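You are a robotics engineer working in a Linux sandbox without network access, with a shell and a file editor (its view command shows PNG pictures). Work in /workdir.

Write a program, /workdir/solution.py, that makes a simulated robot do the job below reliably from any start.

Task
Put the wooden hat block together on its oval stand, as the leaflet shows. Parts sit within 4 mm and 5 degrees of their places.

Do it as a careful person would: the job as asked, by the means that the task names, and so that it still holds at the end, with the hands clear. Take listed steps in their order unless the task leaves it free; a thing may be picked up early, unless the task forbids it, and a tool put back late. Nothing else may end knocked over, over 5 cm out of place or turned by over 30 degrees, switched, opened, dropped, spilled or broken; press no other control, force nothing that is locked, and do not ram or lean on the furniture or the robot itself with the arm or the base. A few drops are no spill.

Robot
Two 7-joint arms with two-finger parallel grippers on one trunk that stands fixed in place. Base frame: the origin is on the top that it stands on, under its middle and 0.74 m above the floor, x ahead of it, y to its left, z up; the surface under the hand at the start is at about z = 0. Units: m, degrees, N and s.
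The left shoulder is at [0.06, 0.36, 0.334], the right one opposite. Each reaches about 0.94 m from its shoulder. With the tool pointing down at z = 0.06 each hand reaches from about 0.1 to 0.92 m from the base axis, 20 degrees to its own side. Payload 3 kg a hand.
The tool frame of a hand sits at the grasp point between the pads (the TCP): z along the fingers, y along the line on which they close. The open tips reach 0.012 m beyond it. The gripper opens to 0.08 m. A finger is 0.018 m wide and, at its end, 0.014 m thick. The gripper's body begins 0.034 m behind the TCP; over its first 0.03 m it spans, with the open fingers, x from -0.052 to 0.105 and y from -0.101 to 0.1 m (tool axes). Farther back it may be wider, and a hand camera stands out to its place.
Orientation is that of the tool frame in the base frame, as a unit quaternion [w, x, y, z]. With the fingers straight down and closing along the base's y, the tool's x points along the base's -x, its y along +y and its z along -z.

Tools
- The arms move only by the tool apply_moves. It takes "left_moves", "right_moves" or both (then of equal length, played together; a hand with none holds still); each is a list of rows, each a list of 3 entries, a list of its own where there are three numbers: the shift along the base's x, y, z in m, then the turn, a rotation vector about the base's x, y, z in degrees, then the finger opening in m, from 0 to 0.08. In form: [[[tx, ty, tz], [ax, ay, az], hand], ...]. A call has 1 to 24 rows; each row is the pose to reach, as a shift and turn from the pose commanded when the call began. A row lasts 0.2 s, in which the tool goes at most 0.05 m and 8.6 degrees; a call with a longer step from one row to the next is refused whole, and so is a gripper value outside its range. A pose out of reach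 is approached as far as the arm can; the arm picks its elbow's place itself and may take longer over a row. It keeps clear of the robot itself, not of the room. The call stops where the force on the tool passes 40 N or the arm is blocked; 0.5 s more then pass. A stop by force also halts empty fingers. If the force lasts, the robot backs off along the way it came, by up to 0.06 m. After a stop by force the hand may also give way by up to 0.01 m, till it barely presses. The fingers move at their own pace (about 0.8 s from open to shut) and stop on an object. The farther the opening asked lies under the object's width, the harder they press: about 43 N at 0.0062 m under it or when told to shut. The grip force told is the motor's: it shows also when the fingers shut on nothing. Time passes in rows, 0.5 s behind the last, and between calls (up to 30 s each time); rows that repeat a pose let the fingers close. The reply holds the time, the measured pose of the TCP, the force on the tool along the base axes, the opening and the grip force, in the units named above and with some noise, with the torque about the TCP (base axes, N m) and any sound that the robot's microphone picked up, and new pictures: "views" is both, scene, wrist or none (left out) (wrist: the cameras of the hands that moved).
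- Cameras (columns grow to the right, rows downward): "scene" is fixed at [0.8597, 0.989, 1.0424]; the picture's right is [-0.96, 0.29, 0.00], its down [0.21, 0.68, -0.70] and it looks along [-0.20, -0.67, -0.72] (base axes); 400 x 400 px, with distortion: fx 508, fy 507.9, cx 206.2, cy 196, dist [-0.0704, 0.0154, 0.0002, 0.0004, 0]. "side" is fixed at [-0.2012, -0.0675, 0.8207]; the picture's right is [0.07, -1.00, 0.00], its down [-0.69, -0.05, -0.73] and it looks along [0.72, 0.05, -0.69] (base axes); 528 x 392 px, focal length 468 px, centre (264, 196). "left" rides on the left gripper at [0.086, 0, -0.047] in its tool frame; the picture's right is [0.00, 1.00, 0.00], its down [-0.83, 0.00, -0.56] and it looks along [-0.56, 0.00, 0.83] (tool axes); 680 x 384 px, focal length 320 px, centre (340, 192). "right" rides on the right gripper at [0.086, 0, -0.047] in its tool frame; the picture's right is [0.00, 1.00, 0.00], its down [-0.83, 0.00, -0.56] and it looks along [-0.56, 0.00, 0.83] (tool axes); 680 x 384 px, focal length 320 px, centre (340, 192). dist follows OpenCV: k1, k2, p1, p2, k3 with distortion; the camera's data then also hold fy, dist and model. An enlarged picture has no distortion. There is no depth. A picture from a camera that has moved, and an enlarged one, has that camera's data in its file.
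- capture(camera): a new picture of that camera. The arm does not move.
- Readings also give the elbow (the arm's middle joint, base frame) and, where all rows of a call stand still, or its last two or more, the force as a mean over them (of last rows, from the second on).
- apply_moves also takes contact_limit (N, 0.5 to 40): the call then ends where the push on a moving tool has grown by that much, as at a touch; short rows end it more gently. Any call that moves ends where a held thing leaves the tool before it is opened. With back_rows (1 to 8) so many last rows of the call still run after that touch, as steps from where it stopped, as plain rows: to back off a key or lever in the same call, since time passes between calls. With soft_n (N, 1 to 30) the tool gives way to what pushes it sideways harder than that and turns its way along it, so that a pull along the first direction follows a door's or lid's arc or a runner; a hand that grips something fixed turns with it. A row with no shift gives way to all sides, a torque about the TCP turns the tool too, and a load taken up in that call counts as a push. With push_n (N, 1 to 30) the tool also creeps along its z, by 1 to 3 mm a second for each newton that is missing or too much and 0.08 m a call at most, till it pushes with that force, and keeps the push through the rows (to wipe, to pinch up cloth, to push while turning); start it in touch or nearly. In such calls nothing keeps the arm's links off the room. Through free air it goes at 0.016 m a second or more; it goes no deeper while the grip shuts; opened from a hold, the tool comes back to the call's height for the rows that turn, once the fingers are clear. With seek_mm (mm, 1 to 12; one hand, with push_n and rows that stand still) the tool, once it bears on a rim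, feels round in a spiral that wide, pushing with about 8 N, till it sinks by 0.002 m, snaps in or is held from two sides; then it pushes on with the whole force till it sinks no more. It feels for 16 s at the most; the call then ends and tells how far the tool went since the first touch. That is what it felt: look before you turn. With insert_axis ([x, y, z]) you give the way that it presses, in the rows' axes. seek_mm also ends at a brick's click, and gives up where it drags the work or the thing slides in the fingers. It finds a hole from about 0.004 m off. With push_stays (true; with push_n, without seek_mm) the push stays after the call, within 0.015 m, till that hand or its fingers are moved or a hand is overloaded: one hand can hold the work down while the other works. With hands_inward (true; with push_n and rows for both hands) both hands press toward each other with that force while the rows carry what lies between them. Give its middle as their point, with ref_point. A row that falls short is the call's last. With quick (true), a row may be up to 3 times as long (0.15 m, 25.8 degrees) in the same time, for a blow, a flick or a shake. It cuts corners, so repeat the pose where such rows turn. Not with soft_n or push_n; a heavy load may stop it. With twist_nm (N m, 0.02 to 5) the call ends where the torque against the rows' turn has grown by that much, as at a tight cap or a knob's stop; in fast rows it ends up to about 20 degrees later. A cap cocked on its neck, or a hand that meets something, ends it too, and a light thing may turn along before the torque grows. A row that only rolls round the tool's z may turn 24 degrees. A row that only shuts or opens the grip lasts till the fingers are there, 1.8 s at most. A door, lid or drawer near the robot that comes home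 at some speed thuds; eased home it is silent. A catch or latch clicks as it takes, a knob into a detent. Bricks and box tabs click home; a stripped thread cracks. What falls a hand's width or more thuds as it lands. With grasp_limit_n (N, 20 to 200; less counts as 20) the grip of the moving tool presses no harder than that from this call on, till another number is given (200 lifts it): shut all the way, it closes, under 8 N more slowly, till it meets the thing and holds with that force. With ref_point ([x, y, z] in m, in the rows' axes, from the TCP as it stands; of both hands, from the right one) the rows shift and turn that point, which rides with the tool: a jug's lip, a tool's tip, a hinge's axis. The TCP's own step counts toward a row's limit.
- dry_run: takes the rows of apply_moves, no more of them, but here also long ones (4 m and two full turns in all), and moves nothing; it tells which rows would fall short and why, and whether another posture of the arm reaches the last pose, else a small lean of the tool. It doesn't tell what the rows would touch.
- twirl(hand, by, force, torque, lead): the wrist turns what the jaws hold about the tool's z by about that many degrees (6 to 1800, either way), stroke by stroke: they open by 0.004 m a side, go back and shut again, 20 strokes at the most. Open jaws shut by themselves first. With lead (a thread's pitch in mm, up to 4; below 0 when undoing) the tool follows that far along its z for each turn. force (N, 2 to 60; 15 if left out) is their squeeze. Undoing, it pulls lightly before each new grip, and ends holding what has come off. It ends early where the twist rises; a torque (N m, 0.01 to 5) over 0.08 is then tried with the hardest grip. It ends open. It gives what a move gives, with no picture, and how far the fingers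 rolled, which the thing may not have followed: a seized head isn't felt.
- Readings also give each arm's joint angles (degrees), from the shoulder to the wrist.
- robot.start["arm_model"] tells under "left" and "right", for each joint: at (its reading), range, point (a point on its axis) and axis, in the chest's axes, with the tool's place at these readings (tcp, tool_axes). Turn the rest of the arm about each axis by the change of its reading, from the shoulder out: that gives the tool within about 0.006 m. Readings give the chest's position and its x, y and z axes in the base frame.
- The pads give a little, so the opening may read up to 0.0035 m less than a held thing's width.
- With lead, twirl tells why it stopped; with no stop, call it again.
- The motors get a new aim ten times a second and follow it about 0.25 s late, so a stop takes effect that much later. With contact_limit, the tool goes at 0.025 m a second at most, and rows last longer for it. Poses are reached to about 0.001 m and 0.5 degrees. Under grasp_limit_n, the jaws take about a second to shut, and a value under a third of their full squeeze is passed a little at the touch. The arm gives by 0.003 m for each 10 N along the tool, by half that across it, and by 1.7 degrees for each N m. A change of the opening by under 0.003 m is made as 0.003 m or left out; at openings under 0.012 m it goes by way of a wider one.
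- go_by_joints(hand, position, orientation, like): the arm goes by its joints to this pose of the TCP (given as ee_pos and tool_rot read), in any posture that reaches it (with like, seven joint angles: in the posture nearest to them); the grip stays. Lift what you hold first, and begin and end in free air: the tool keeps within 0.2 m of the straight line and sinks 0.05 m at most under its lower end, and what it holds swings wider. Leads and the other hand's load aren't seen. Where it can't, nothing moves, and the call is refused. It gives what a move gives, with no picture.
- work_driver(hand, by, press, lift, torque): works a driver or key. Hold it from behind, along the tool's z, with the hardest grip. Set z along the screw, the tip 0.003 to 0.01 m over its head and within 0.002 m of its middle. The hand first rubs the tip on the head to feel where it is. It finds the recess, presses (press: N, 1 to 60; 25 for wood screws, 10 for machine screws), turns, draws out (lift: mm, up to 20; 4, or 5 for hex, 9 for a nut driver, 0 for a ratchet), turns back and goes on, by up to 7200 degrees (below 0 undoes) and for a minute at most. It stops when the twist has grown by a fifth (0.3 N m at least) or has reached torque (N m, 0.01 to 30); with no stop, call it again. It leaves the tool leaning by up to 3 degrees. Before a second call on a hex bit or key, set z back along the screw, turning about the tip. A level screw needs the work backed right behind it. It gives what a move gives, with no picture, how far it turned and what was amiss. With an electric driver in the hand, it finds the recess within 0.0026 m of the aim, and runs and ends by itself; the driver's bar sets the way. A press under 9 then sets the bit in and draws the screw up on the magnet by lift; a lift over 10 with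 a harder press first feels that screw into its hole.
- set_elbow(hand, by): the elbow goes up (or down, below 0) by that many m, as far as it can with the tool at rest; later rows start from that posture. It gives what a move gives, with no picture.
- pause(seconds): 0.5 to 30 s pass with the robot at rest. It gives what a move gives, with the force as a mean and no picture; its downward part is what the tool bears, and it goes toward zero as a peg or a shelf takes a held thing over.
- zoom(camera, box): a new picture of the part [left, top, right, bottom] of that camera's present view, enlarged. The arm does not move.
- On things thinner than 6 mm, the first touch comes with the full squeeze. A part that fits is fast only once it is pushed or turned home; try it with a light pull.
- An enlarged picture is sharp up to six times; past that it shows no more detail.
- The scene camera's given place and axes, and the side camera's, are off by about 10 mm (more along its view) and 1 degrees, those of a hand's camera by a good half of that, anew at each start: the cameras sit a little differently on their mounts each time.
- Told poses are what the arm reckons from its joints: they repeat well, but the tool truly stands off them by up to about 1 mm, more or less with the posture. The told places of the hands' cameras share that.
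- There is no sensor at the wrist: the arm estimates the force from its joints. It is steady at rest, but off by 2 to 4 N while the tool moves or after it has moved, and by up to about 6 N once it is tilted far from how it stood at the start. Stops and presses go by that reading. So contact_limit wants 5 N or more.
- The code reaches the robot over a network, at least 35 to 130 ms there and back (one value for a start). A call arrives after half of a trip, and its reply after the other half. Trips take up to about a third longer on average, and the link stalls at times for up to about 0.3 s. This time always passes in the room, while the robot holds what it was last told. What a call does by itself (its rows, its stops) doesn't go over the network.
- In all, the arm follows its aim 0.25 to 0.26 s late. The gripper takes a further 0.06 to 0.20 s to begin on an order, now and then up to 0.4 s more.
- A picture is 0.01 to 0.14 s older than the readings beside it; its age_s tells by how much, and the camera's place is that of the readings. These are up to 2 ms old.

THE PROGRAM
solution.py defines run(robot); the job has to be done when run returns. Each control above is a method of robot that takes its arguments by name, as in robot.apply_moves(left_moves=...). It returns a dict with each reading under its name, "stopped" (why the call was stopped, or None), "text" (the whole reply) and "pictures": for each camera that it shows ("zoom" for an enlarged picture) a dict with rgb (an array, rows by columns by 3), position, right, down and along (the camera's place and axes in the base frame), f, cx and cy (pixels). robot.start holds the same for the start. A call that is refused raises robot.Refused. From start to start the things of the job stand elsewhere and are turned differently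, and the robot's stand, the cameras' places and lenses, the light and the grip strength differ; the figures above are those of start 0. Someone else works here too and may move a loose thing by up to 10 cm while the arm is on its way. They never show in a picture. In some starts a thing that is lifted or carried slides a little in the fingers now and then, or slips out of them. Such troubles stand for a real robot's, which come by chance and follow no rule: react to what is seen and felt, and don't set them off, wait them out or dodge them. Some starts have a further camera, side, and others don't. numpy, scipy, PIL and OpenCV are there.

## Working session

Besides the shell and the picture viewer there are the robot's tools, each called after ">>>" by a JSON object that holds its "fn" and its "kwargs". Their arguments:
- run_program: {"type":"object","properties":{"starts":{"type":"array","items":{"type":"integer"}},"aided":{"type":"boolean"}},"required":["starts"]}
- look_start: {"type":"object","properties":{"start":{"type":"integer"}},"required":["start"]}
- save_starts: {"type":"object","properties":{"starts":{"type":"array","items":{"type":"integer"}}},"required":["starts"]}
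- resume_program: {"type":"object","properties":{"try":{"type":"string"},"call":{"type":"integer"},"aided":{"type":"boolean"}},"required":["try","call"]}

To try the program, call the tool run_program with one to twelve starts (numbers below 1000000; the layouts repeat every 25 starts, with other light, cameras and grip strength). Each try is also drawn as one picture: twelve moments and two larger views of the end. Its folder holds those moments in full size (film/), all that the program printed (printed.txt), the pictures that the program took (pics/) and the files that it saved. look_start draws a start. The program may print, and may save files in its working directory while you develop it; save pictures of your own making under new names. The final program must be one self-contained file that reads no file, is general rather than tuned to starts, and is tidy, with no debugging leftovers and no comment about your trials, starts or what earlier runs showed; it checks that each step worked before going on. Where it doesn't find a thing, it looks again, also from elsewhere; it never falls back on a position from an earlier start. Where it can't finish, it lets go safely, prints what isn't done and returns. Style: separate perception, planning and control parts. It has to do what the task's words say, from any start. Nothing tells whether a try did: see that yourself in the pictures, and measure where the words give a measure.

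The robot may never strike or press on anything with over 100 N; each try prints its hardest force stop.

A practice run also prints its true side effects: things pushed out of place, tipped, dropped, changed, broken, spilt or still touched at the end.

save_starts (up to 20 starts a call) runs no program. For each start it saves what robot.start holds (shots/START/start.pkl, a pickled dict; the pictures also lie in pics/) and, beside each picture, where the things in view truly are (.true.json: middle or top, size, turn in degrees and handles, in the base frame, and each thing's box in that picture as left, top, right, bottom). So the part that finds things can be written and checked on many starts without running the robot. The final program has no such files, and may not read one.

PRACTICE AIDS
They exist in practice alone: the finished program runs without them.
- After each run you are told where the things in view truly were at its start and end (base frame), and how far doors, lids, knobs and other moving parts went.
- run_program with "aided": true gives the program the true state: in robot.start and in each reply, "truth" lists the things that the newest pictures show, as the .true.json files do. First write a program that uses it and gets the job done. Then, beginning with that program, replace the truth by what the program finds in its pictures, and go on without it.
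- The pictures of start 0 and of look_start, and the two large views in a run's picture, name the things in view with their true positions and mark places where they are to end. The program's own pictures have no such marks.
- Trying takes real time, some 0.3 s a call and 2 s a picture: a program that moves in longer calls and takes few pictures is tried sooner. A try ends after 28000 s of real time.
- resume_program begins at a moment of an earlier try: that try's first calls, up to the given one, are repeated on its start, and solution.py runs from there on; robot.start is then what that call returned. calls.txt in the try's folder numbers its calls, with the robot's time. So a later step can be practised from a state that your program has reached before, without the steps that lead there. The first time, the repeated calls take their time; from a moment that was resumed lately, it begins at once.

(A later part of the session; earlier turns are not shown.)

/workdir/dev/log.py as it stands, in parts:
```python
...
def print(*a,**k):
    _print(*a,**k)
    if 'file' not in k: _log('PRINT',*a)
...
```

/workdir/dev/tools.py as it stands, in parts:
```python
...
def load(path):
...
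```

```bash
cd /workdir; sed -n 200,420p runs/065_start118/log.txt | cut -c1-200 | grep -n -B14 -A26 "made out" | head -120
```

```text
26-SEATED br 0.3 0.2 -0.3|br 0.7 -0.1 -0.1|lo 1.2 0.0 0.3|lo 0.6 0.6 -0.5|sh 1.5 -0.8 -0.4|
27-PLAN 2.1s left sh at [0.602, 0.267, 0.012] grasp [0.0, 0.0, 0.075] lean 0 seat True [0.514, 0.015, 0.026] q [10.0, 9.0, -0.0, 126.0, -0.0, 45.0, -167.0]
28-#241 swing r [0.4, -0.52, 0.42]
29-#242 swing l [0.6, 0.27, 0.21]
30-  track 1v 0.4s bo 206 98% 0.5 0.0|le 20 93% 0.3 0.0|st 153 88% 0.6 0.1|br 51 85% 0.1 0.2|br 211 90% 0.4 0.1|lo 59 97% 0.4 0.1|lo 32 94% 0.2 0.1|sh 109 98% 0.3 0.1|ke 93 95% 1.3 0.2|
31-#244 t461 l 3r d[0.5, -0.0, -63.2] a[-0.0, -0.1, -0.0] o68 cl12.0 -> [602.1, 266.6, 146.8] F[-0.1, 1.3, 1.0] w68.2  
32-  track 1v 0.4s bo 225 99% 0.2 0.0|st 136 90% 0.1 0.1|br 203 92% 0.1 0.1|sh 158 97% 0.1 0.0|ke 53 66% 0.5 0.0|
33-#246 t465 l 4r d[0.2, 0.6, -60.0] a[-0.0, -0.1, -0.2] o68 cl12.0 -> [602.8, 267.5, 86.4] F[0.1, 0.0, 0.6] w68.2  
34-#247 t467 l 3r d[0.0, 0.0, 0.0] a[0, 0, 0] o0 clNone -> [602.8, 267.3, 86.4] F[0.2, -0.2, 0.6] w53.2  
35-#248 t468 l 2r d[0.0, 0.0, 12.0] a[0.0, 0.0, 0.0] o0 clNone -> [602.3, 267.5, 98.6] F[-1.3, 0.8, -2.4] w53.2  
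36-  track 1v 0.2s bo 177 100% 0.2 0.0|st 124 74% 0.2 0.0|br 152 79% 0.0 0.1|*sh 87 97% 1.6 1.1|
37-#250 t473 l 15r d[75.0, -255.0, 6.7] a[0.0, 0.0, 0.0] o0 clNone -> [677.6, 12.7, 104.8] F[-1.0, 0.5, -0.2] w53.2  
38-  track 1v 0.2s bo 122 100% 0.1 0.0|st 100 98% 0.0 0.0|br 114 94% 0.1 0.1|*sh 87 97% 0.5 0.4|
39-FUZZ astray
40:PRINT Setback: the short crown piece can't be made out in the fingers
41-#252 t474 l 1r d[0.0, 0.0, 20.0] a[0.0, 0.0, 0.0] o0 clNone -> [676.9, 13.2, 124.8] F[-1.1, 1.6, -0.3] w53.2  
42-WITHDRAWN
43-#253 t476 l 3r d[0.0, 0.0, -60.4] a[0.0, 0.0, 0.0] o0 cl9.0 -> [678.0, 12.3, 86.0] F[0.0, 0.4, 0.4] w53.2 STOP stopped in row 3 (left hand): the force on the tool changed by as much 
44-#254 t478 l 3r d[0.0, 0.0, 0.0] a[0, 0, 0] o63 clNone -> [678.0, 12.4, 86.0] F[-0.2, 0.5, 1.0] w63.4  
45-#255 t481 l 10r d[-0.4, -0.1, 124.0] a[0.0, 0.0, 0.0] o63 clNone -> [677.1, 12.4, 210.4] F[-1.2, 1.0, 0.3] w63.4  
46-#256 swing l [0.4, 0.52, 0.42]
47-#257 swing l [0.49, 0.45, 0.47]
48-#259 swing l [0.45, 0.15, 0.47]
49-#261 swing l [0.54, 0.15, 0.49]
50-#263 swing l [0.54, 0.54, 0.46]
51-#265 swing l [0.4, 0.52, 0.42]
52-#266 swing r [0.49, -0.45, 0.47]
53-#268 swing r [0.45, -0.15, 0.47]
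54-#270 swing r [0.54, -0.15, 0.49]
55-#272 swing r [0.54, -0.54, 0.46]
56-#274 swing r [0.4, -0.52, 0.42]
57-  track 8v 3.0s bo 1221 98% 0.7 0.0|le 263 88% 1.9 0.2|st 620 79% 0.7 0.0|br 787 70% 0.5 0.0|br 570 84% 0.6 0.0|lo 302 92% 0.2 0.4|lo 348 90% 0.8 0.4|sh 89 91% 1.0 0.5|ke 187 95% 0.7 0.1|
58-search 8v 60s missing ['sh']
59-#275 swing l [0.39, 0.44, 0.51]
60-#277 swing l [0.64, 0.32, 0.47]
61-#279 swing l [0.56, 0.1, 0.51]
62-#281 swing l [0.5, 0.25, 0.52]
63-#283 swing l [0.4, 0.52, 0.42]
64-#284 swing r [0.39, -0.44, 0.51]
65-#286 swing r [0.64, -0.32, 0.47]
66-#288 swing r [0.56, -0.1, 0.51]
```

```bash
cd /workdir; cat src/d_planning.py
```

```text
# ======================================================================================
# Planning: clearances, routes and viewpoints
# ======================================================================================

TOOL_DOWN = turn(Y, 180)


class Room:
    """The table and all the solids that a moving arm has to keep clear of."""

    FAR = 0.04

    def __init__(self, things, solids=()):
        self.solids = [(solid, thing.pose) for thing in things for solid in thing.shape.solids]
        self.solids += [(solid, np.eye(4)) for solid in solids]

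    def clearance(self, clouds, radii=0.0):
        """For each cloud of points or balls, the least distance to anything, FAR at most."""
        points = clouds.reshape(-1, 3)
        radii = np.broadcast_to(radii, clouds.shape[:2]).ravel()
        gaps = np.minimum(points[:, 2] - radii, self.FAR)
        reach = self.FAR + radii.max()
        for solid, T in self.solids:
            corners = apply(T, solid.corners)
            low, high = corners.min(0) - reach, corners.max(0) + reach
            near = np.flatnonzero(points[:, 2] < high[2])
            near = near[((points[near] > low) & (points[near] < high)).all(1)]
            gaps[near] = np.minimum(gaps[near], solid.distance(apply(inverse(T), points[near])) - radii[near])
        return gaps.reshape(len(clouds), -1).min(1)

    def clearance_at(self, poses, points):
        """The clearance of one rigid cloud at each of the poses."""
        poses = np.reshape(poses, (-1, 4, 4))
        return self.clearance(points @ poses[:, :3, :3].transpose(0, 2, 1) + poses[:, None, :3, 3])

    def hides(self, eye, points):
        hidden = np.zeros(len(points), bool)
        for solid, T in self.solids:
            hidden |= solid.hides(apply(inverse(T), eye), apply(inverse(T), points), -0.001)
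        return hidden


def viewpoint(eye, target, facing):
    """The tool pose whose camera looks from eye at target, with the picture's lower edge toward a heading."""
    along = unit(np.subtract(target, eye))
    right = unit(np.cross(turn(Z, facing)[:3, 0] + 0.5 * Z, along))
    return pose(eye, np.c_[right, np.cross(along, right), along]) @ inverse(CAMERA_ON_TOOL)


def mirrored(hand, point):
    return np.multiply(point, [1, 1 if hand == "left" else -1, 1])


def survey_poses(hand, again=False):
    """Views from high up that cover this hand's side of the table; again, from other places."""
    views = [((0.42, 0.46, 0.54), (0.62, 0.42, 0), 0), ((0.38, 0.12, 0.54), (0.58, 0.18, 0), 25),
             ((0.62, 0.16, 0.54), (0.26, 0.16, 0), -165), ((0.56, 0.62, 0.52), (0.48, 0.36, 0), -95)]
    if again:
        views = [((0.36, 0.50, 0.58), (0.44, 0.36, 0), -60), ((0.72, 0.34, 0.52), (0.40, 0.34, 0), -150),
                 ((0.55, 0.02, 0.56), (0.55, 0.34, 0), 70), ((0.42, 0.25, 0.58), (0.70, 0.25, 0), 0)]
    side = mirrored(hand, Y)[1]
    return [viewpoint(mirrored(hand, eye), mirrored(hand, target), side * facing) for eye, target, facing in views]


def in_steps(poses, length=0.02, degrees=10.0):
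    """The straight lines through the poses, cut into steps; without the first pose."""
    path = []
    for start, goal in zip(poses, poses[1:]):
        distance, angle = gap_between(start, goal)
        count = max(int(np.ceil(max(distance / length, angle / degrees))), 1)
        path += [between(start, goal, (i + 1) / count) for i in range(count)]
    return path


def in_legs(poses, most_steps=15):
    """The steps through the poses, in legs that are short and that end wherever a climb does."""
    steps, leg = in_steps(poses, 0.025, 6), [poses[0]]
    for T, onward in zip(steps, steps[1:] + [None]):
        leg.append(T)
        if onward is None or len(leg) > most_steps or T[2, 3] - leg[0][2, 3] > 0.04 and onward[2, 3] - T[2, 3] < 0.005:
            yield leg[1:]
            leg = [T]


class Router:
    """Finds postures and routes for the arms as they stand, among the things as they are believed to lie."""

    ROUTE_GAP = 0.025
    DETOURS = [(x, y, z) for z in (0, 0.12) for x in (0, -0.12, 0.12) for y in (0, -0.15, 0.15) if x or y]
    COARSE_GRIPPER = thinned(Gripper.points(FULL_OPENING), 0.02)

    def __init__(self, body, scene):
        self.body, self.scene = body, scene
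        self.homes = {hand: chain.postures(pose(mirrored(hand, (0.4, 0.52, 0.42))) @ TOOL_DOWN)[0][0]
                      for hand, chain in body.chains.items()}

    def room(self, hand, without=(), other_at_home=False):
        idle = other(hand)
        chain = self.body.chains[idle]
        clouds = chain.clouds(self.homes[idle], FULL_OPENING) if other_at_home else self.body.clouds(idle)
        links, gripper = clouds[:len(Chain.RADII)], np.vstack(clouds[len(Chain.RADII):])
        return Room([thing for thing in self.scene.found() if thing not in without],
                    [MAST] + [Solid(cloud) for cloud in links + [gripper]])

    def clearance(self, hand, q, room):
        """The clearance of the whole arm in each posture."""
        chain = self.body.chains[hand]
        return np.minimum(room.clearance(*chain.balls(q)), room.clearance_at(chain.forward(q)[2], self.COARSE_GRIPPER))

    def route(self, hand, goal):
        """Postures that lead to the goal through free air, or None."""
        chain, start, room = self.body.chains[hand], self.body.joints(hand), self.room(hand)
        ends = chain.forward([start, goal])[2]
        routes = [[goal]]
        for rise in (0.08, 0.2):
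            (above_start, above_goal), _ = chain.follow([start, goal], shifted(ends, rise * Z))
            routes += [[above_goal, goal], [above_start, goal], [above_start, above_goal, goal]]
        routes += [[self.homes[hand], goal], [above_start, self.homes[hand], above_goal, goal]]
        detours, reached = chain.follow(start, [shifted(ends[0], shift) for shift in self.DETOURS], rounds=20)
        routes += [[detour, *rest, goal] for rest in ([], [above_goal]) for detour in detours[reached]]
        needed = min(self.ROUTE_GAP, self.clearance(hand, np.array([start, goal]), room).min() - 0.002)
        lowest = min(*ends[:, 2, 3], 0.3) - 0.02
        for route in routes:
            legs = zip([start] + route, route)
            path = np.vstack([np.linspace(a, b, int(np.abs(b - a).max() / 4) + 2) for a, b in legs])
            if chain.forward(path)[2][:, 2, 3].min() > lowest and self.clearance(hand, path, room).min() > needed:
                return route
        return None

    def watching(self, hand, points):
        """Postures, the best first, in which this hand's camera sees the points crosswise to the other one's."""
        chain, target = self.body.chains[hand], points.mean(0)
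        eyes = np.array([target + distance * (turn(Z, bearing) @ turn(Y, -rise))[:3, 0]
                         for distance in (0.36, 0.46) for rise in (35, 48) for bearing in range(0, 360, 15)])
        q, reached = chain.postures([viewpoint(eye, target, heading(target - eye)) for eye in eyes])
        clouds, room = self.body.clouds(other(hand)), self.room(hand)
        sinking = Room([], [Solid(np.vstack([cloud + 0.07 * Z, cloud - 0.12 * Z])) for cloud in clouds])
        usable = reached & (chain.strain(q) < 0.7)
        usable &= np.minimum(self.clearance(hand, q, room), self.clearance(hand, q, sinking)) > 0.035
        screens = Room([self.scene.leaflet] if self.scene.leaflet.pose is not None else [], map(Solid, clouds))
        other_view = unit(self.body.tool(other(hand))[:3, 0] * [1, 1, 0])
        costs = [abs(unit((eye - target) * [1, 1, 0]) @ other_view) + 3 * screens.hides(eye, points).mean()
                 + 2 * np.linalg.norm(eye - target) + eye[2] for eye in eyes[usable]]
        return q[usable][np.argsort(costs + 0.5 * chain.strain(q[usable]))]


class Load:
    """A part in the fingers, and the clear paths for the tool that carries it."""

    GAP = 0.018

    def __init__(self, hold, room):
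        shape, to_part = hold.part.shape, inverse(hold.grasp)
        self.room, self.corners = room, apply(to_part, shape.corners)
        self.points = np.vstack([apply(to_part, shape.skin), thinned(Gripper.points(hold.planned.width), 0.015)])

    def bottom(self, tool):
        return apply(tool, self.corners)[:, 2].min()

    def at_height(self, tool, height):
        return shifted(tool, (height - self.bottom(tool)) * Z)

    def clearance(self, path):
        return self.room.clearance_at([path[0], *in_steps(path, 0.025, 12)], self.points).min()

    def level_paths(self, start, end):
        """Paths that rise at the start, each no higher than it must, turning either way round; with their costs."""
        first = max(self.bottom(start) + 0.02 * (self.bottom(start) < 0.06), self.bottom(end) + 0.012)
        for long_way in (False, True):
            for height in np.r_[first + np.arange(0, 0.12, 0.015), 0.24, 0.3]:
                up = self.at_height(start, height)
                twist = twist_between(up, self.at_height(end, height))
                if long_way:
                    twist[3:] *= 1 - 2 * np.pi / max(np.linalg.norm(twist[3:]), 1e-3)
                if np.linalg.norm(twist[3:]) > 4.8:
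                    break
                path = [nudged(up, share * twist) for share in (0, 1 / 3, 2 / 3, 1)]
                if self.clearance(path) > self.GAP:
                    yield 0.3 * long_way + 2 * (height - first), path
                    break


class Relief:
    """How high the things reach over each spot of the table, with a gap all round them."""

    CELL = 0.004
    SIZE = 800

    def __init__(self, points, gap):
        heights = np.zeros((self.SIZE, self.SIZE), np.float32)
        np.maximum.at(heights.ravel(), self._index(points + self.CELL * self.SIZE / 2), points[:, 2])
        disc = cv2.getStructuringElement(cv2.MORPH_ELLIPSE, (2 * round(gap / self.CELL) + 1,) * 2)
        self.heights = cv2.dilate(heights, disc) + gap

    def _index(self, points):
        return np.round(points[..., :2] / self.CELL).astype(int) @ [self.SIZE, 1]

    def lifts(self, places, cloud):
        """How far the cloud has to be raised to be clear at each of the places."""
        cloud = cloud[np.argsort(cloud[:, 2])]
        offsets, lowest = np.unique(self._index(cloud), return_index=True)
        rows = self._index(places + self.CELL * self.SIZE / 2)
        return np.array([(self.heights.take(row[:, None] + offsets, mode="clip") - cloud[lowest, 2]).max(1)
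                         for row in rows])


def cheapest_way(axes, costs, steps, start, goal):
    """The cells at which the cheapest way through a grid bends, if there is one, given a metre's cost in each."""
    cells = np.arange(costs.size).reshape(costs.shape)
    places, links = np.stack(np.meshgrid(*axes, indexing="ij"), -1), []
    for step in steps:
        here, there = (tuple(slice(max(sign * s, 0), n + min(sign * s, 0)) for s, n in zip(step, costs.shape))
                       for sign in (-1, 1))
        weights = (costs[here] + costs[there]) / 2 * (np.linalg.norm(places[there] - places[here], axis=-1) + 1e-6)
        links.append([column[weights < np.inf] for column in (weights, cells[here], cells[there])])
    weights, tails, heads = map(np.concatenate, zip(*links))
    graph = csr_matrix((weights, (tails, heads)), (costs.size, costs.size))
    totals, onward = dijkstra(graph, directed=False, indices=cells[goal], return_predecessors=True)
    way = [cells[start]] if totals[cells[start]] < np.inf else []
    while way and way[-1] != cells[goal]:
        way.append(onward[way[-1]])
    bends = [cell for i, cell in enumerate(way) if not 0 < i < len(way) - 1 or way[i - 1] + way[i + 1] != 2 * cell]
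    return [np.unravel_index(cell, costs.shape) for cell in bends]


class LowRoad:
    """The path on which a dropped load would do the least harm: low, round the things, and far from the table's edges.

    It is sought among the stages of the load's turn, its heights, and a grid of places.
    """

    SPACING = 0.015
    HEIGHTS = BOARD_TOP + np.r_[np.arange(0.02, 0.16, 0.015), 0.19, 0.24]
    STEPS = [*np.eye(4, dtype=int), (0, 0, 1, 1), (0, 0, 1, -1)]

    def __init__(self, planner, hold, load, level):
        """Takes the way to turn from a level path between the same ends."""
        self.load, self.start, self.end = load, hold.part.pose @ hold.grasp, level[-1]
        twist = 3 * twist_between(level[0], level[1]) * [0, 0, 0, 1, 1, 1]
        cuts = np.linspace(0, 1, int(np.linalg.norm(twist) / 0.8) + 2)
        shares = [[0], *np.linspace(cuts[:-1], cuts[1:], 7, axis=1), [1]]
        stages = [[load.at_height(nudged(pose(rotation=self.start[:3, :3]), share * twist), 0) for share in sector]
                  for sector in shares]
        self.tools = [stage[len(stage) // 2] for stage in stages]
        self.clouds = [np.vstack([apply(T, load.points) for T in stage]) for stage in stages]
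        self.axes = [np.array([np.mean(sector) for sector in shares]) * np.linalg.norm(twist) / 4, self.HEIGHTS]
        for first, last in zip(self.start[:2, 3], self.end[:2, 3]):
            low, high = np.round((np.sort([0, last - first]) + [-0.25, 0.25]) / self.SPACING)
            self.axes.append(first + self.SPACING * np.arange(low, high))
        self.places = np.stack(np.meshgrid(*self.axes[2:], [0], indexing="ij"), -1)[:, :, 0]
        self.things = np.vstack([apply(thing.pose, thing.shape.skin) for thing in planner.scene.found()
                                 if thing is not hold.part])
        self.harm = self._harm(planner.scene.table)
        self.efforts = np.array([[self._effort(planner, hold.hand, shifted(tool, height * Z))
                                  for height in self.HEIGHTS[::4]] for tool in self.tools])

    def _lifts(self, gap):
        relief = Relief(self.things, gap)
        return np.array([relief.lifts(self.places, cloud) for cloud in self.clouds])[:, None]

    def _harm(self, table):
        """What is at stake in each cell: the part may topple, roll off the table, fall on another, or graze one."""
        heights, lifts = self.HEIGHTS[:, None, None], self._lifts(Load.GAP)
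        inside = np.maximum(-table.distance(self.places.reshape(-1, 3)), 0).reshape(self.places.shape[:2])
        rolls_off = np.exp(-0.5 * (inside / (0.015 + 0.55 * heights)) ** 2)
        return 0.01 + 0.2 * heights + 0.5 * rolls_off + 0.1 * (lifts > 0.1) + 0.3 * (lifts > heights)

    def _effort(self, planner, hand, tool):
        """What it costs the arm to bring the tool to each place, judged at a few of them."""
        few = self.places[1::3, 1::3]
        costs = planner.reach_costs(hand, [shifted(tool, place) for place in few.reshape(-1, 3)], self.load.room)
        return cv2.resize(np.minimum(0.03 * costs, 1).reshape(few.shape[:2]), self.places.shape[1::-1])

    def _cell(self, stage, tool, height):
        level = min(np.searchsorted(self.HEIGHTS, height), len(self.HEIGHTS) - 1)
        return (stage, level, *(np.abs(axis - at).argmin() for axis, at in zip(self.axes[2:], tool[:2, 3])))

    def paths(self, goal_height):
        """The best path that may pass close to things and to the arm's limits, and then those that keep farther off."""
        ends = self._cell(0, self.start, self.load.bottom(self.start) - 0.004), self._cell(-1, self.end, goal_height)
        for gap, cells in ((0.008, 1), (0.014, 5), (0.014, 9)):
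            efforts = maximum_filter(self.efforts, (1, 1, cells, cells))[:, np.arange(len(self.HEIGHTS)) // 4]
            blocked = self._lifts(gap) > self.HEIGHTS[:, None, None]
            for stage, level, i, j in ends:
                blocked[stage, level:, i, j] = False
            costs = np.where(blocked, np.inf, self.harm + efforts)
            path = [shifted(self.tools[stage], self.places[i, j] + self.HEIGHTS[level] * Z)
                    for stage, level, i, j in cheapest_way(self.axes, costs, self.STEPS, *ends)]
            if path and self.load.clearance(path) > min(0.005, self.load.clearance(path[:1]) - 0.001):
                yield path


@dataclass
class Transfer:
    hand: str
    part: Estimate
    grasp: Grasp
    goal: Goal
    posture: np.ndarray = None


class Planner:
    """Chooses which part goes where, in which hand and by which grasp."""

    BACK_OFF = np.array([pose(-distance * Z) for distance in (0, 0.008, 0.02, 0.04, 0.06)])
    HOVER_HEIGHT = 0.21
    LEAST_REACH = 0.32
    OWN_BASE = 0.133
    LEAST_GAP = 0.0012
    ARM_GAP = 0.008
    MOST_STRAIN = 0.88
    PUSHING_ROOM = 0.3

    def __init__(self, router, assembly):
        self.router, self.assembly, self.scene, self.chains = router, assembly, router.scene, router.body.chains
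        self.grudges = Counter()

    def approach(self, tool):
        """The tool high over a grasp, with its wrist well off the shoulders, and then in line with it."""
        ready = tool @ self.BACK_OFF[-1]
        hover = shifted(ready, max(self.HOVER_HEIGHT - ready[2, 3], 0.02) * Z)
        for chain in self.chains.values():
            away = (apply(hover, -0.2 * Z) - chain.shoulder) * [1, 1, 0]
            hover = shifted(hover, max(self.LEAST_REACH - np.linalg.norm(away), 0) * unit(away))
        return hover, ready

    def crowding(self, room, tool, grasp, way=()):
        """From zero for a gripper with room on its way to or from a grasp, to infinite where it would hit."""
        gaps = room.clearance_at(tool @ self.BACK_OFF, grasp.points)
        path = in_steps([*way, tool, *self.approach(tool)[::-1]], 0.03)
        if gaps.min() < self.LEAST_GAP or room.clearance_at(path, grasp.points).min() < self.LEAST_GAP:
            return np.inf
        return 4 * np.mean(np.clip(1 - gaps / 0.012, 0, 1) ** 2)

    def is_free(self, goal, part, without=()):
        others = [thing for thing in self.assembly.movable() if thing not in (part, *without)]
        poses = shifted(self.assembly.way(goal), 0.004 * Z)
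        return Room(others).clearance_at(poses, part.shape.skin).min() > 0.003

    def board_points(self, margin):
        grid = itertools.product(*(np.linspace(-h, h, int(2 * h / 0.035) + 1) for h in BOARD.high[:2] - margin))
        return apply(self.scene.board.pose, [(x, y, BOARD_TOP) for x, y in grid])

    def spots(self, part, allowed=None, as_it_lies=False, enough_space=0.145):
        """The nearest places on the board with space round them, where the part could stay for a while."""
        if self.scene.board.pose is None:
            return []
        room = np.vstack([apply(thing.pose, thing.shape.skin) for thing in self.scene.found()
                          if thing not in (part, self.scene.board)])
        rest = turn(Z, heading(part.pose[:3, 0]))
        if as_it_lies:
            middle, corners = apply(part.pose, part.shape.middle), apply(part.pose, part.shape.corners)
            rest = shifted(part.pose, -np.r_[middle[:2], corners[:, 2].min()])
        margin = np.linalg.norm(apply(rest, part.shape.corners)[:, :2], axis=1).max() + 0.008
        points = self.board_points(margin)
        space = np.minimum(cKDTree(room[:, :2]).query(points[:, :2])[0], enough_space + margin)
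        merits, chosen = space - 0.1 * np.linalg.norm(points - part.pose[:3, 3], axis=1), []
        if allowed:
            merits[~allowed(points)] = -1
        while len(chosen) < 6 and merits.max() > -1:
            chosen.append(points[merits.argmax()])
            merits[np.linalg.norm(points - chosen[-1], axis=1) < 0.07] = -1
        poses = [pose(point) @ turn(Z, yaw) @ rest for point in chosen for yaw in sorted(range(-180, 180, 30), key=abs)]
        return [Goal(part.shape, T, on_stand=False) for T in poses if self._stands_clear(part, T, room)]

    @staticmethod
    def _stands_clear(part, T, room):
        middle = apply(T, part.shape.middle)
        near = room[np.linalg.norm((room - middle)[:, :2], axis=1) < 0.2] * [1, 1, 0] + middle * Z
        return not len(near) or part.shape.distance(apply(inverse(T), near)).min() > 0.025

    def carry(self, hand, q, start, hold, goal, room, most_strain=MOST_STRAIN):
        """The best path that takes a part from the tool's start to above the goal, and its cost."""
        way = self.assembly.way(goal) @ hold.grasp
        least, best = np.inf, None
        for cost, path in Load(hold, room).level_paths(start, way[0]):
            strain = self.strain_along(self.chains[hand], q, [start] + path + list(way), room)
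            if strain < most_strain and cost + strain ** 2 < least:
                least, best = cost + strain ** 2, path
                if strain < 0.4:
                    break
        return least, best

    @staticmethod
    def strain_along(chain, q, poses, room):
        """The worst strain of an arm that follows the poses; infinite where it can't, or would hit something."""
        postures = []
        for T in in_steps(poses, 0.06, 20):
            (q,), (reached,) = chain.follow(q, T, rounds=4)
            if not reached:
                return np.inf
            postures.append(q)
        is_clear = room.clearance(*chain.balls(postures)).min() > Planner.ARM_GAP
        return chain.strain(np.array(postures)).max() if is_clear else np.inf

    def reach_costs(self, hand, tools, room):
        """How hard each of the tool's poses is for the arm; infinite where it can't get there clear of the room."""
        chain = self.chains[hand]
        q, reached = chain.postures(tools)
        strain, is_clear = chain.strain(q), room.clearance(*chain.balls(q)) > self.ARM_GAP
        is_clear &= np.linalg.norm(np.reshape(tools, (-1, 4, 4))[:, :2, 3] - chain.shoulder[:2], axis=1) > self.OWN_BASE
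        return np.where(reached & is_clear & (strain < self.MOST_STRAIN), 2 * strain ** 2, np.inf)

    def picks(self, shape, T, room):
        """The hands and grasps that can take a part of that shape at T, each with its cost."""
        grasps = [grasp for grasp in GRASPS[shape] if (T @ grasp.pose)[2, 2] < -0.5]
        costs = {grasp: grasp.cost + self.crowding(room, T @ grasp.pose, grasp) for grasp in grasps}
        grasps = [grasp for grasp in grasps if costs[grasp] < np.inf]
        for hand in HANDS if grasps else []:
            reach_costs = self.reach_costs(hand, [T @ grasp.pose for grasp in grasps], room)
            yield from ((costs[grasp] + cost, hand, grasp) for grasp, cost in zip(grasps, reach_costs) if cost < np.inf)

    def _options(self, part, goals, without):
        """Transfers of the part whose two ends can be reached, each with the least that it will cost."""
        room = Room([thing for thing in self.scene.found() if thing not in (part, *without)])
        goals = [goal for goal in goals if self.is_free(goal, part, without)]
        for pick_cost, hand, grasp in self.picks(part.shape, part.pose, room) if goals else []:
            ends = [self.assembly.way(goal)[-1] @ grasp.pose for goal in goals]
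            for goal, end, place_cost in zip(goals, ends, self.reach_costs(hand, ends, room)):
                distance, angle = gap_between(part.pose @ grasp.pose, end)
                cost = pick_cost + place_cost + distance + angle / 400 + self.grudges[hand, grasp] + self.grudges[part]
                if cost < np.inf:
                    yield cost, Transfer(hand, part, grasp, goal)

    def _checked_cost(self, transfer, room, limit):
        """What a transfer costs beyond its two ends' reach; infinite if it can't be done for less than the limit."""
        hand, part, grasp = transfer.hand, transfer.part, transfer.grasp
        way, pick = self.assembly.way(transfer.goal) @ grasp.pose, part.pose @ grasp.pose
        cost = self.crowding(room, way[-1], grasp, way[:-1])
        if cost >= limit:
            return np.inf
        chain, (hover, ready) = self.chains[hand], self.approach(pick)
        transfer.posture = chain.postures(hover)[0][0]
        strain = self.strain_along(chain, transfer.posture, [hover, ready, pick], room)
        if strain > self.MOST_STRAIN or cost + strain ** 2 >= limit:
            return np.inf
        q, hold = chain.follow(transfer.posture, pick)[0][0], Hold(hand, part, grasp.pose, grasp)
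        return cost + strain ** 2 + self.carry(hand, q, pick, hold, transfer.goal, room)[0]

    def best_transfer(self, parts, goals_of, without=()):
        options = sorted((option for part in parts for option in self._options(part, goals_of(part), without)),
                         key=lambda option: option[0])
        rooms = {(hand, part): self.router.room(hand, (part, *without), other_at_home=True)
                 for hand in HANDS for part in parts}
        least, best = np.inf, None
        for cost, transfer in options[:200]:
            if cost + 0.3 >= least:
                break
            cost += self._checked_cost(transfer, rooms[transfer.hand, transfer.part], least - cost)
            if cost < least:
                least, best = cost, transfer
        return best

    def seats(self, part):
        return self.assembly.free_seats(part.shape)

    def next_transfer(self):
        """A due part into its seat, or else to where it can be held better; but first whatever blocks that."""
        due = [part for part in self.assembly.due() if part.pose is not None]
        others = [part for part in self.assembly.movable() if part not in due]
        for goals in (self.seats, self.spots, lambda part: self.spots(part, as_it_lies=True)):
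            if transfer := self.best_transfer(due, goals):
                return transfer
            if others and self.best_transfer(due, goals, others):
                blockers = others
                for part in others:
                    fewer = [blocker for blocker in blockers if blocker is not part]
                    blockers = fewer if fewer and self.best_transfer(due, goals, fewer) else blockers
                if transfer := self.best_transfer(blockers, self.spots):
                    return transfer
        return None

    def next_clearing(self):
        """The loose part that is nearest to a due one goes well away from it, to make room for pushing that."""
        due = [part for part in self.assembly.due() if part.pose is not None]
        distance = cKDTree([apply(part.pose, part.shape.middle) for part in due]).query
        gaps = {part: distance(part.pose[:3, 3])[0] for part in self.assembly.movable() if part not in due}

        def far_spots(part):
            return self.spots(part, lambda points: distance(points)[0] > self.PUSHING_ROOM + 0.02)

        near = sorted((part for part in gaps if gaps[part] < self.PUSHING_ROOM), key=gaps.get)
        return next(filter(None, (self.best_transfer([part], far_spots) for part in near)), None)

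    def delivery(self, hold, goals):
        """The first of the goals that the part can be taken to as it is held, and a path there that keeps it low."""
        hand, body = hold.hand, self.router.body
        chain, q, start = self.chains[hand], body.joints(hand), body.tool(hand)
        room, held = self.router.room(hand, (hold.part,)), Grasp(hold.grasp, hold.planned.width - 0.005, 0.0)
        for goal in goals:
            way = self.assembly.way(goal) @ hold.grasp
            if self.is_free(goal, hold.part) and self.has_room(room, way, held):
                if level := self.carry(hand, q, start, hold, goal, room, np.inf)[1]:
                    load = Load(hold, room)
                    lows = LowRoad(self, hold, load, level).paths(load.bottom(way[0]) + 0.005)
                    easy = (path for path in lows
                            if self.strain_along(chain, q, [start, *path, *way], room) < self.MOST_STRAIN)
                    return goal, next(easy, level)
        return None, None

    @staticmethod
    def has_room(room, way, grasp):
        return room.clearance_at(in_steps(way), grasp.points).min() > -0.002
```

```bash
cd /workdir; ls runs/065_start118 runs/065_start118/pics | head -30; ls runs/065_start118/pics | grep -E "^2[45][0-9]"
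```

```text
runs/065_start118:
calls.txt
film
film.png
log.txt
pics
printed.txt
rec.pkl
solution.py

runs/065_start118/pics:
000_left.json
000_left.png
000_right.json
000_right.png
000_scene.json
000_scene.png
000_side.json
000_side.png
005_left.json
005_left.png
007_left.json
007_left.png
010_left.json
010_left.png
012_left.json
012_left.png
016_right.json
016_right.png
019_right.json
246_left.json
246_left.png
247_zoom.json
247_zoom.png
250_left.json
250_left.png
252_left.json
252_left.png
257_left.json
257_left.png
259_left.json
259_left.png
```

```bash
cd /workdir; grep -nE "^ *2(4[0-9]|5[0-9]|6[0-5])\b" runs/065_start118/calls.txt | cut -c1-160; ls runs/065_start118/pics | grep png | grep -E "^2[4-7][0-9]"; cat dev/mont.py
```

```text
240:240 448.5 s zoom
241:241 452.5 s go_by_joints
242:242 457.8 s go_by_joints
243:243 458.0 s capture
244:244 461.4 s apply_moves
245:245 461.5 s capture
246:246 465.0 s apply_moves
247:247 466.7 s apply_moves
248:248 467.7 s apply_moves
249:249 467.9 s capture
250:250 472.6 s apply_moves
251:251 472.7 s capture
252:252 473.7 s apply_moves
253:253 476.5 s apply_moves
254:254 478.0 s apply_moves
255:255 480.6 s apply_moves
256:256 484.3 s go_by_joints
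257:257 486.2 s go_by_joints
258:258 486.3 s capture
259:259 488.6 s go_by_joints
260:260 488.8 s capture
261:261 494.1 s go_by_joints
262:262 494.2 s capture
263:263 496.5 s go_by_joints
264:264 496.7 s capture
265:265 499.6 s go_by_joints
246_left.png
247_zoom.png
250_left.png
252_left.png
257_left.png
259_left.png
261_left.png
264_left.png
265_zoom.png
267_left.png
268_zoom.png
276_left.png
277_zoom.png
import pickle,sys,cv2,numpy as np
from PIL import Image
def mont(ims,W,name,labels=None,scale=1):
    h=max(i.shape[0] for i in ims); w=max(i.shape[1] for i in ims)
    out=np.zeros((h*((len(ims)+W-1)//W),w*W,3),np.uint8)
    for k,i in enumerate(ims):
        i=np.ascontiguousarray(i).copy()
        if labels is not None: cv2.putText(i,str(labels[k]),(5,22),0,0.7,(255,0,0),2)
        out[k//W*h:k//W*h+i.shape[0],k%W*w:k%W*w+i.shape[1]]=i
    if scale!=1: out=cv2.resize(out,None,fx=scale,fy=scale,interpolation=cv2.INTER_AREA if scale<1 else cv2.INTER_CUBIC)
    Image.fromarray(out).save(name)
if __name__=='__main__':
    L=pickle.load(open(sys.argv[1],'rb'))['log']; idx=eval(sys.argv[2]); print(len(L))
    mont([L[i]['rgb'] for i in idx],int(sys.argv[3]),'v/m.png',list(idx),float(sys.argv[4]) if len(sys.argv)>4 else 1)
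```

```bash
cd /workdir; python - <<'E'
import json,glob
for f in sorted(glob.glob('runs/065_start118/pics/*.json')):
    n=int(f.split('/')[-1][:3])
    if 180<n<270:
        j=json.load(open(f)); print(f.split('/')[-1], [round(x,3) for x in j.get('position',[])], j.get('time_s'))
E
```

```text
183_left.json [0.398, 0.147, 0.254] None
184_zoom.json [0.592, -0.181, 0.28] None
188_right.json [0.363, 0.236, 0.257] None
190_right.json [0.363, 0.236, 0.195] None
194_right.json [0.361, 0.235, 0.145] None
196_right.json [0.381, 0.128, 0.199] None
200_right.json [0.471, -0.007, 0.198] None
201_zoom.json [0.754, 0.226, 0.294] None
203_right.json [0.473, -0.007, 0.189] None
204_zoom.json [0.754, 0.226, 0.294] None
211_right.json [0.463, -0.006, 0.257] None
212_zoom.json [0.754, 0.226, 0.294] None
216_left.json [0.499, 0.268, 0.258] None
218_left.json [0.5, 0.268, 0.195] None
222_left.json [0.5, 0.267, 0.147] None
225_left.json [0.392, 0.297, 0.155] None
227_left.json [0.449, 0.405, 0.154] None
229_left.json [0.49, 0.394, 0.2] None
231_left.json [0.536, 0.349, 0.259] None
234_left.json [0.565, 0.17, 0.199] None
235_zoom.json [0.325, -0.129, 0.293] None
237_left.json [0.557, 0.163, 0.191] None
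238_zoom.json [0.325, -0.129, 0.293] None
246_left.json [0.567, 0.162, 0.259] None
247_zoom.json [0.325, -0.129, 0.293] None
250_left.json [0.523, 0.358, 0.258] None
252_left.json [0.523, 0.356, 0.194] None
257_left.json [0.524, 0.357, 0.147] None
259_left.json [0.434, 0.248, 0.199] None
261_left.json [0.434, 0.218, 0.275] None
264_left.json [0.434, 0.127, 0.274] None
265_zoom.json [0.516, -0.197, 0.306] None
267_left.json [0.432, 0.135, 0.258] None
268_zoom.json [0.516, -0.196, 0.306] None
```

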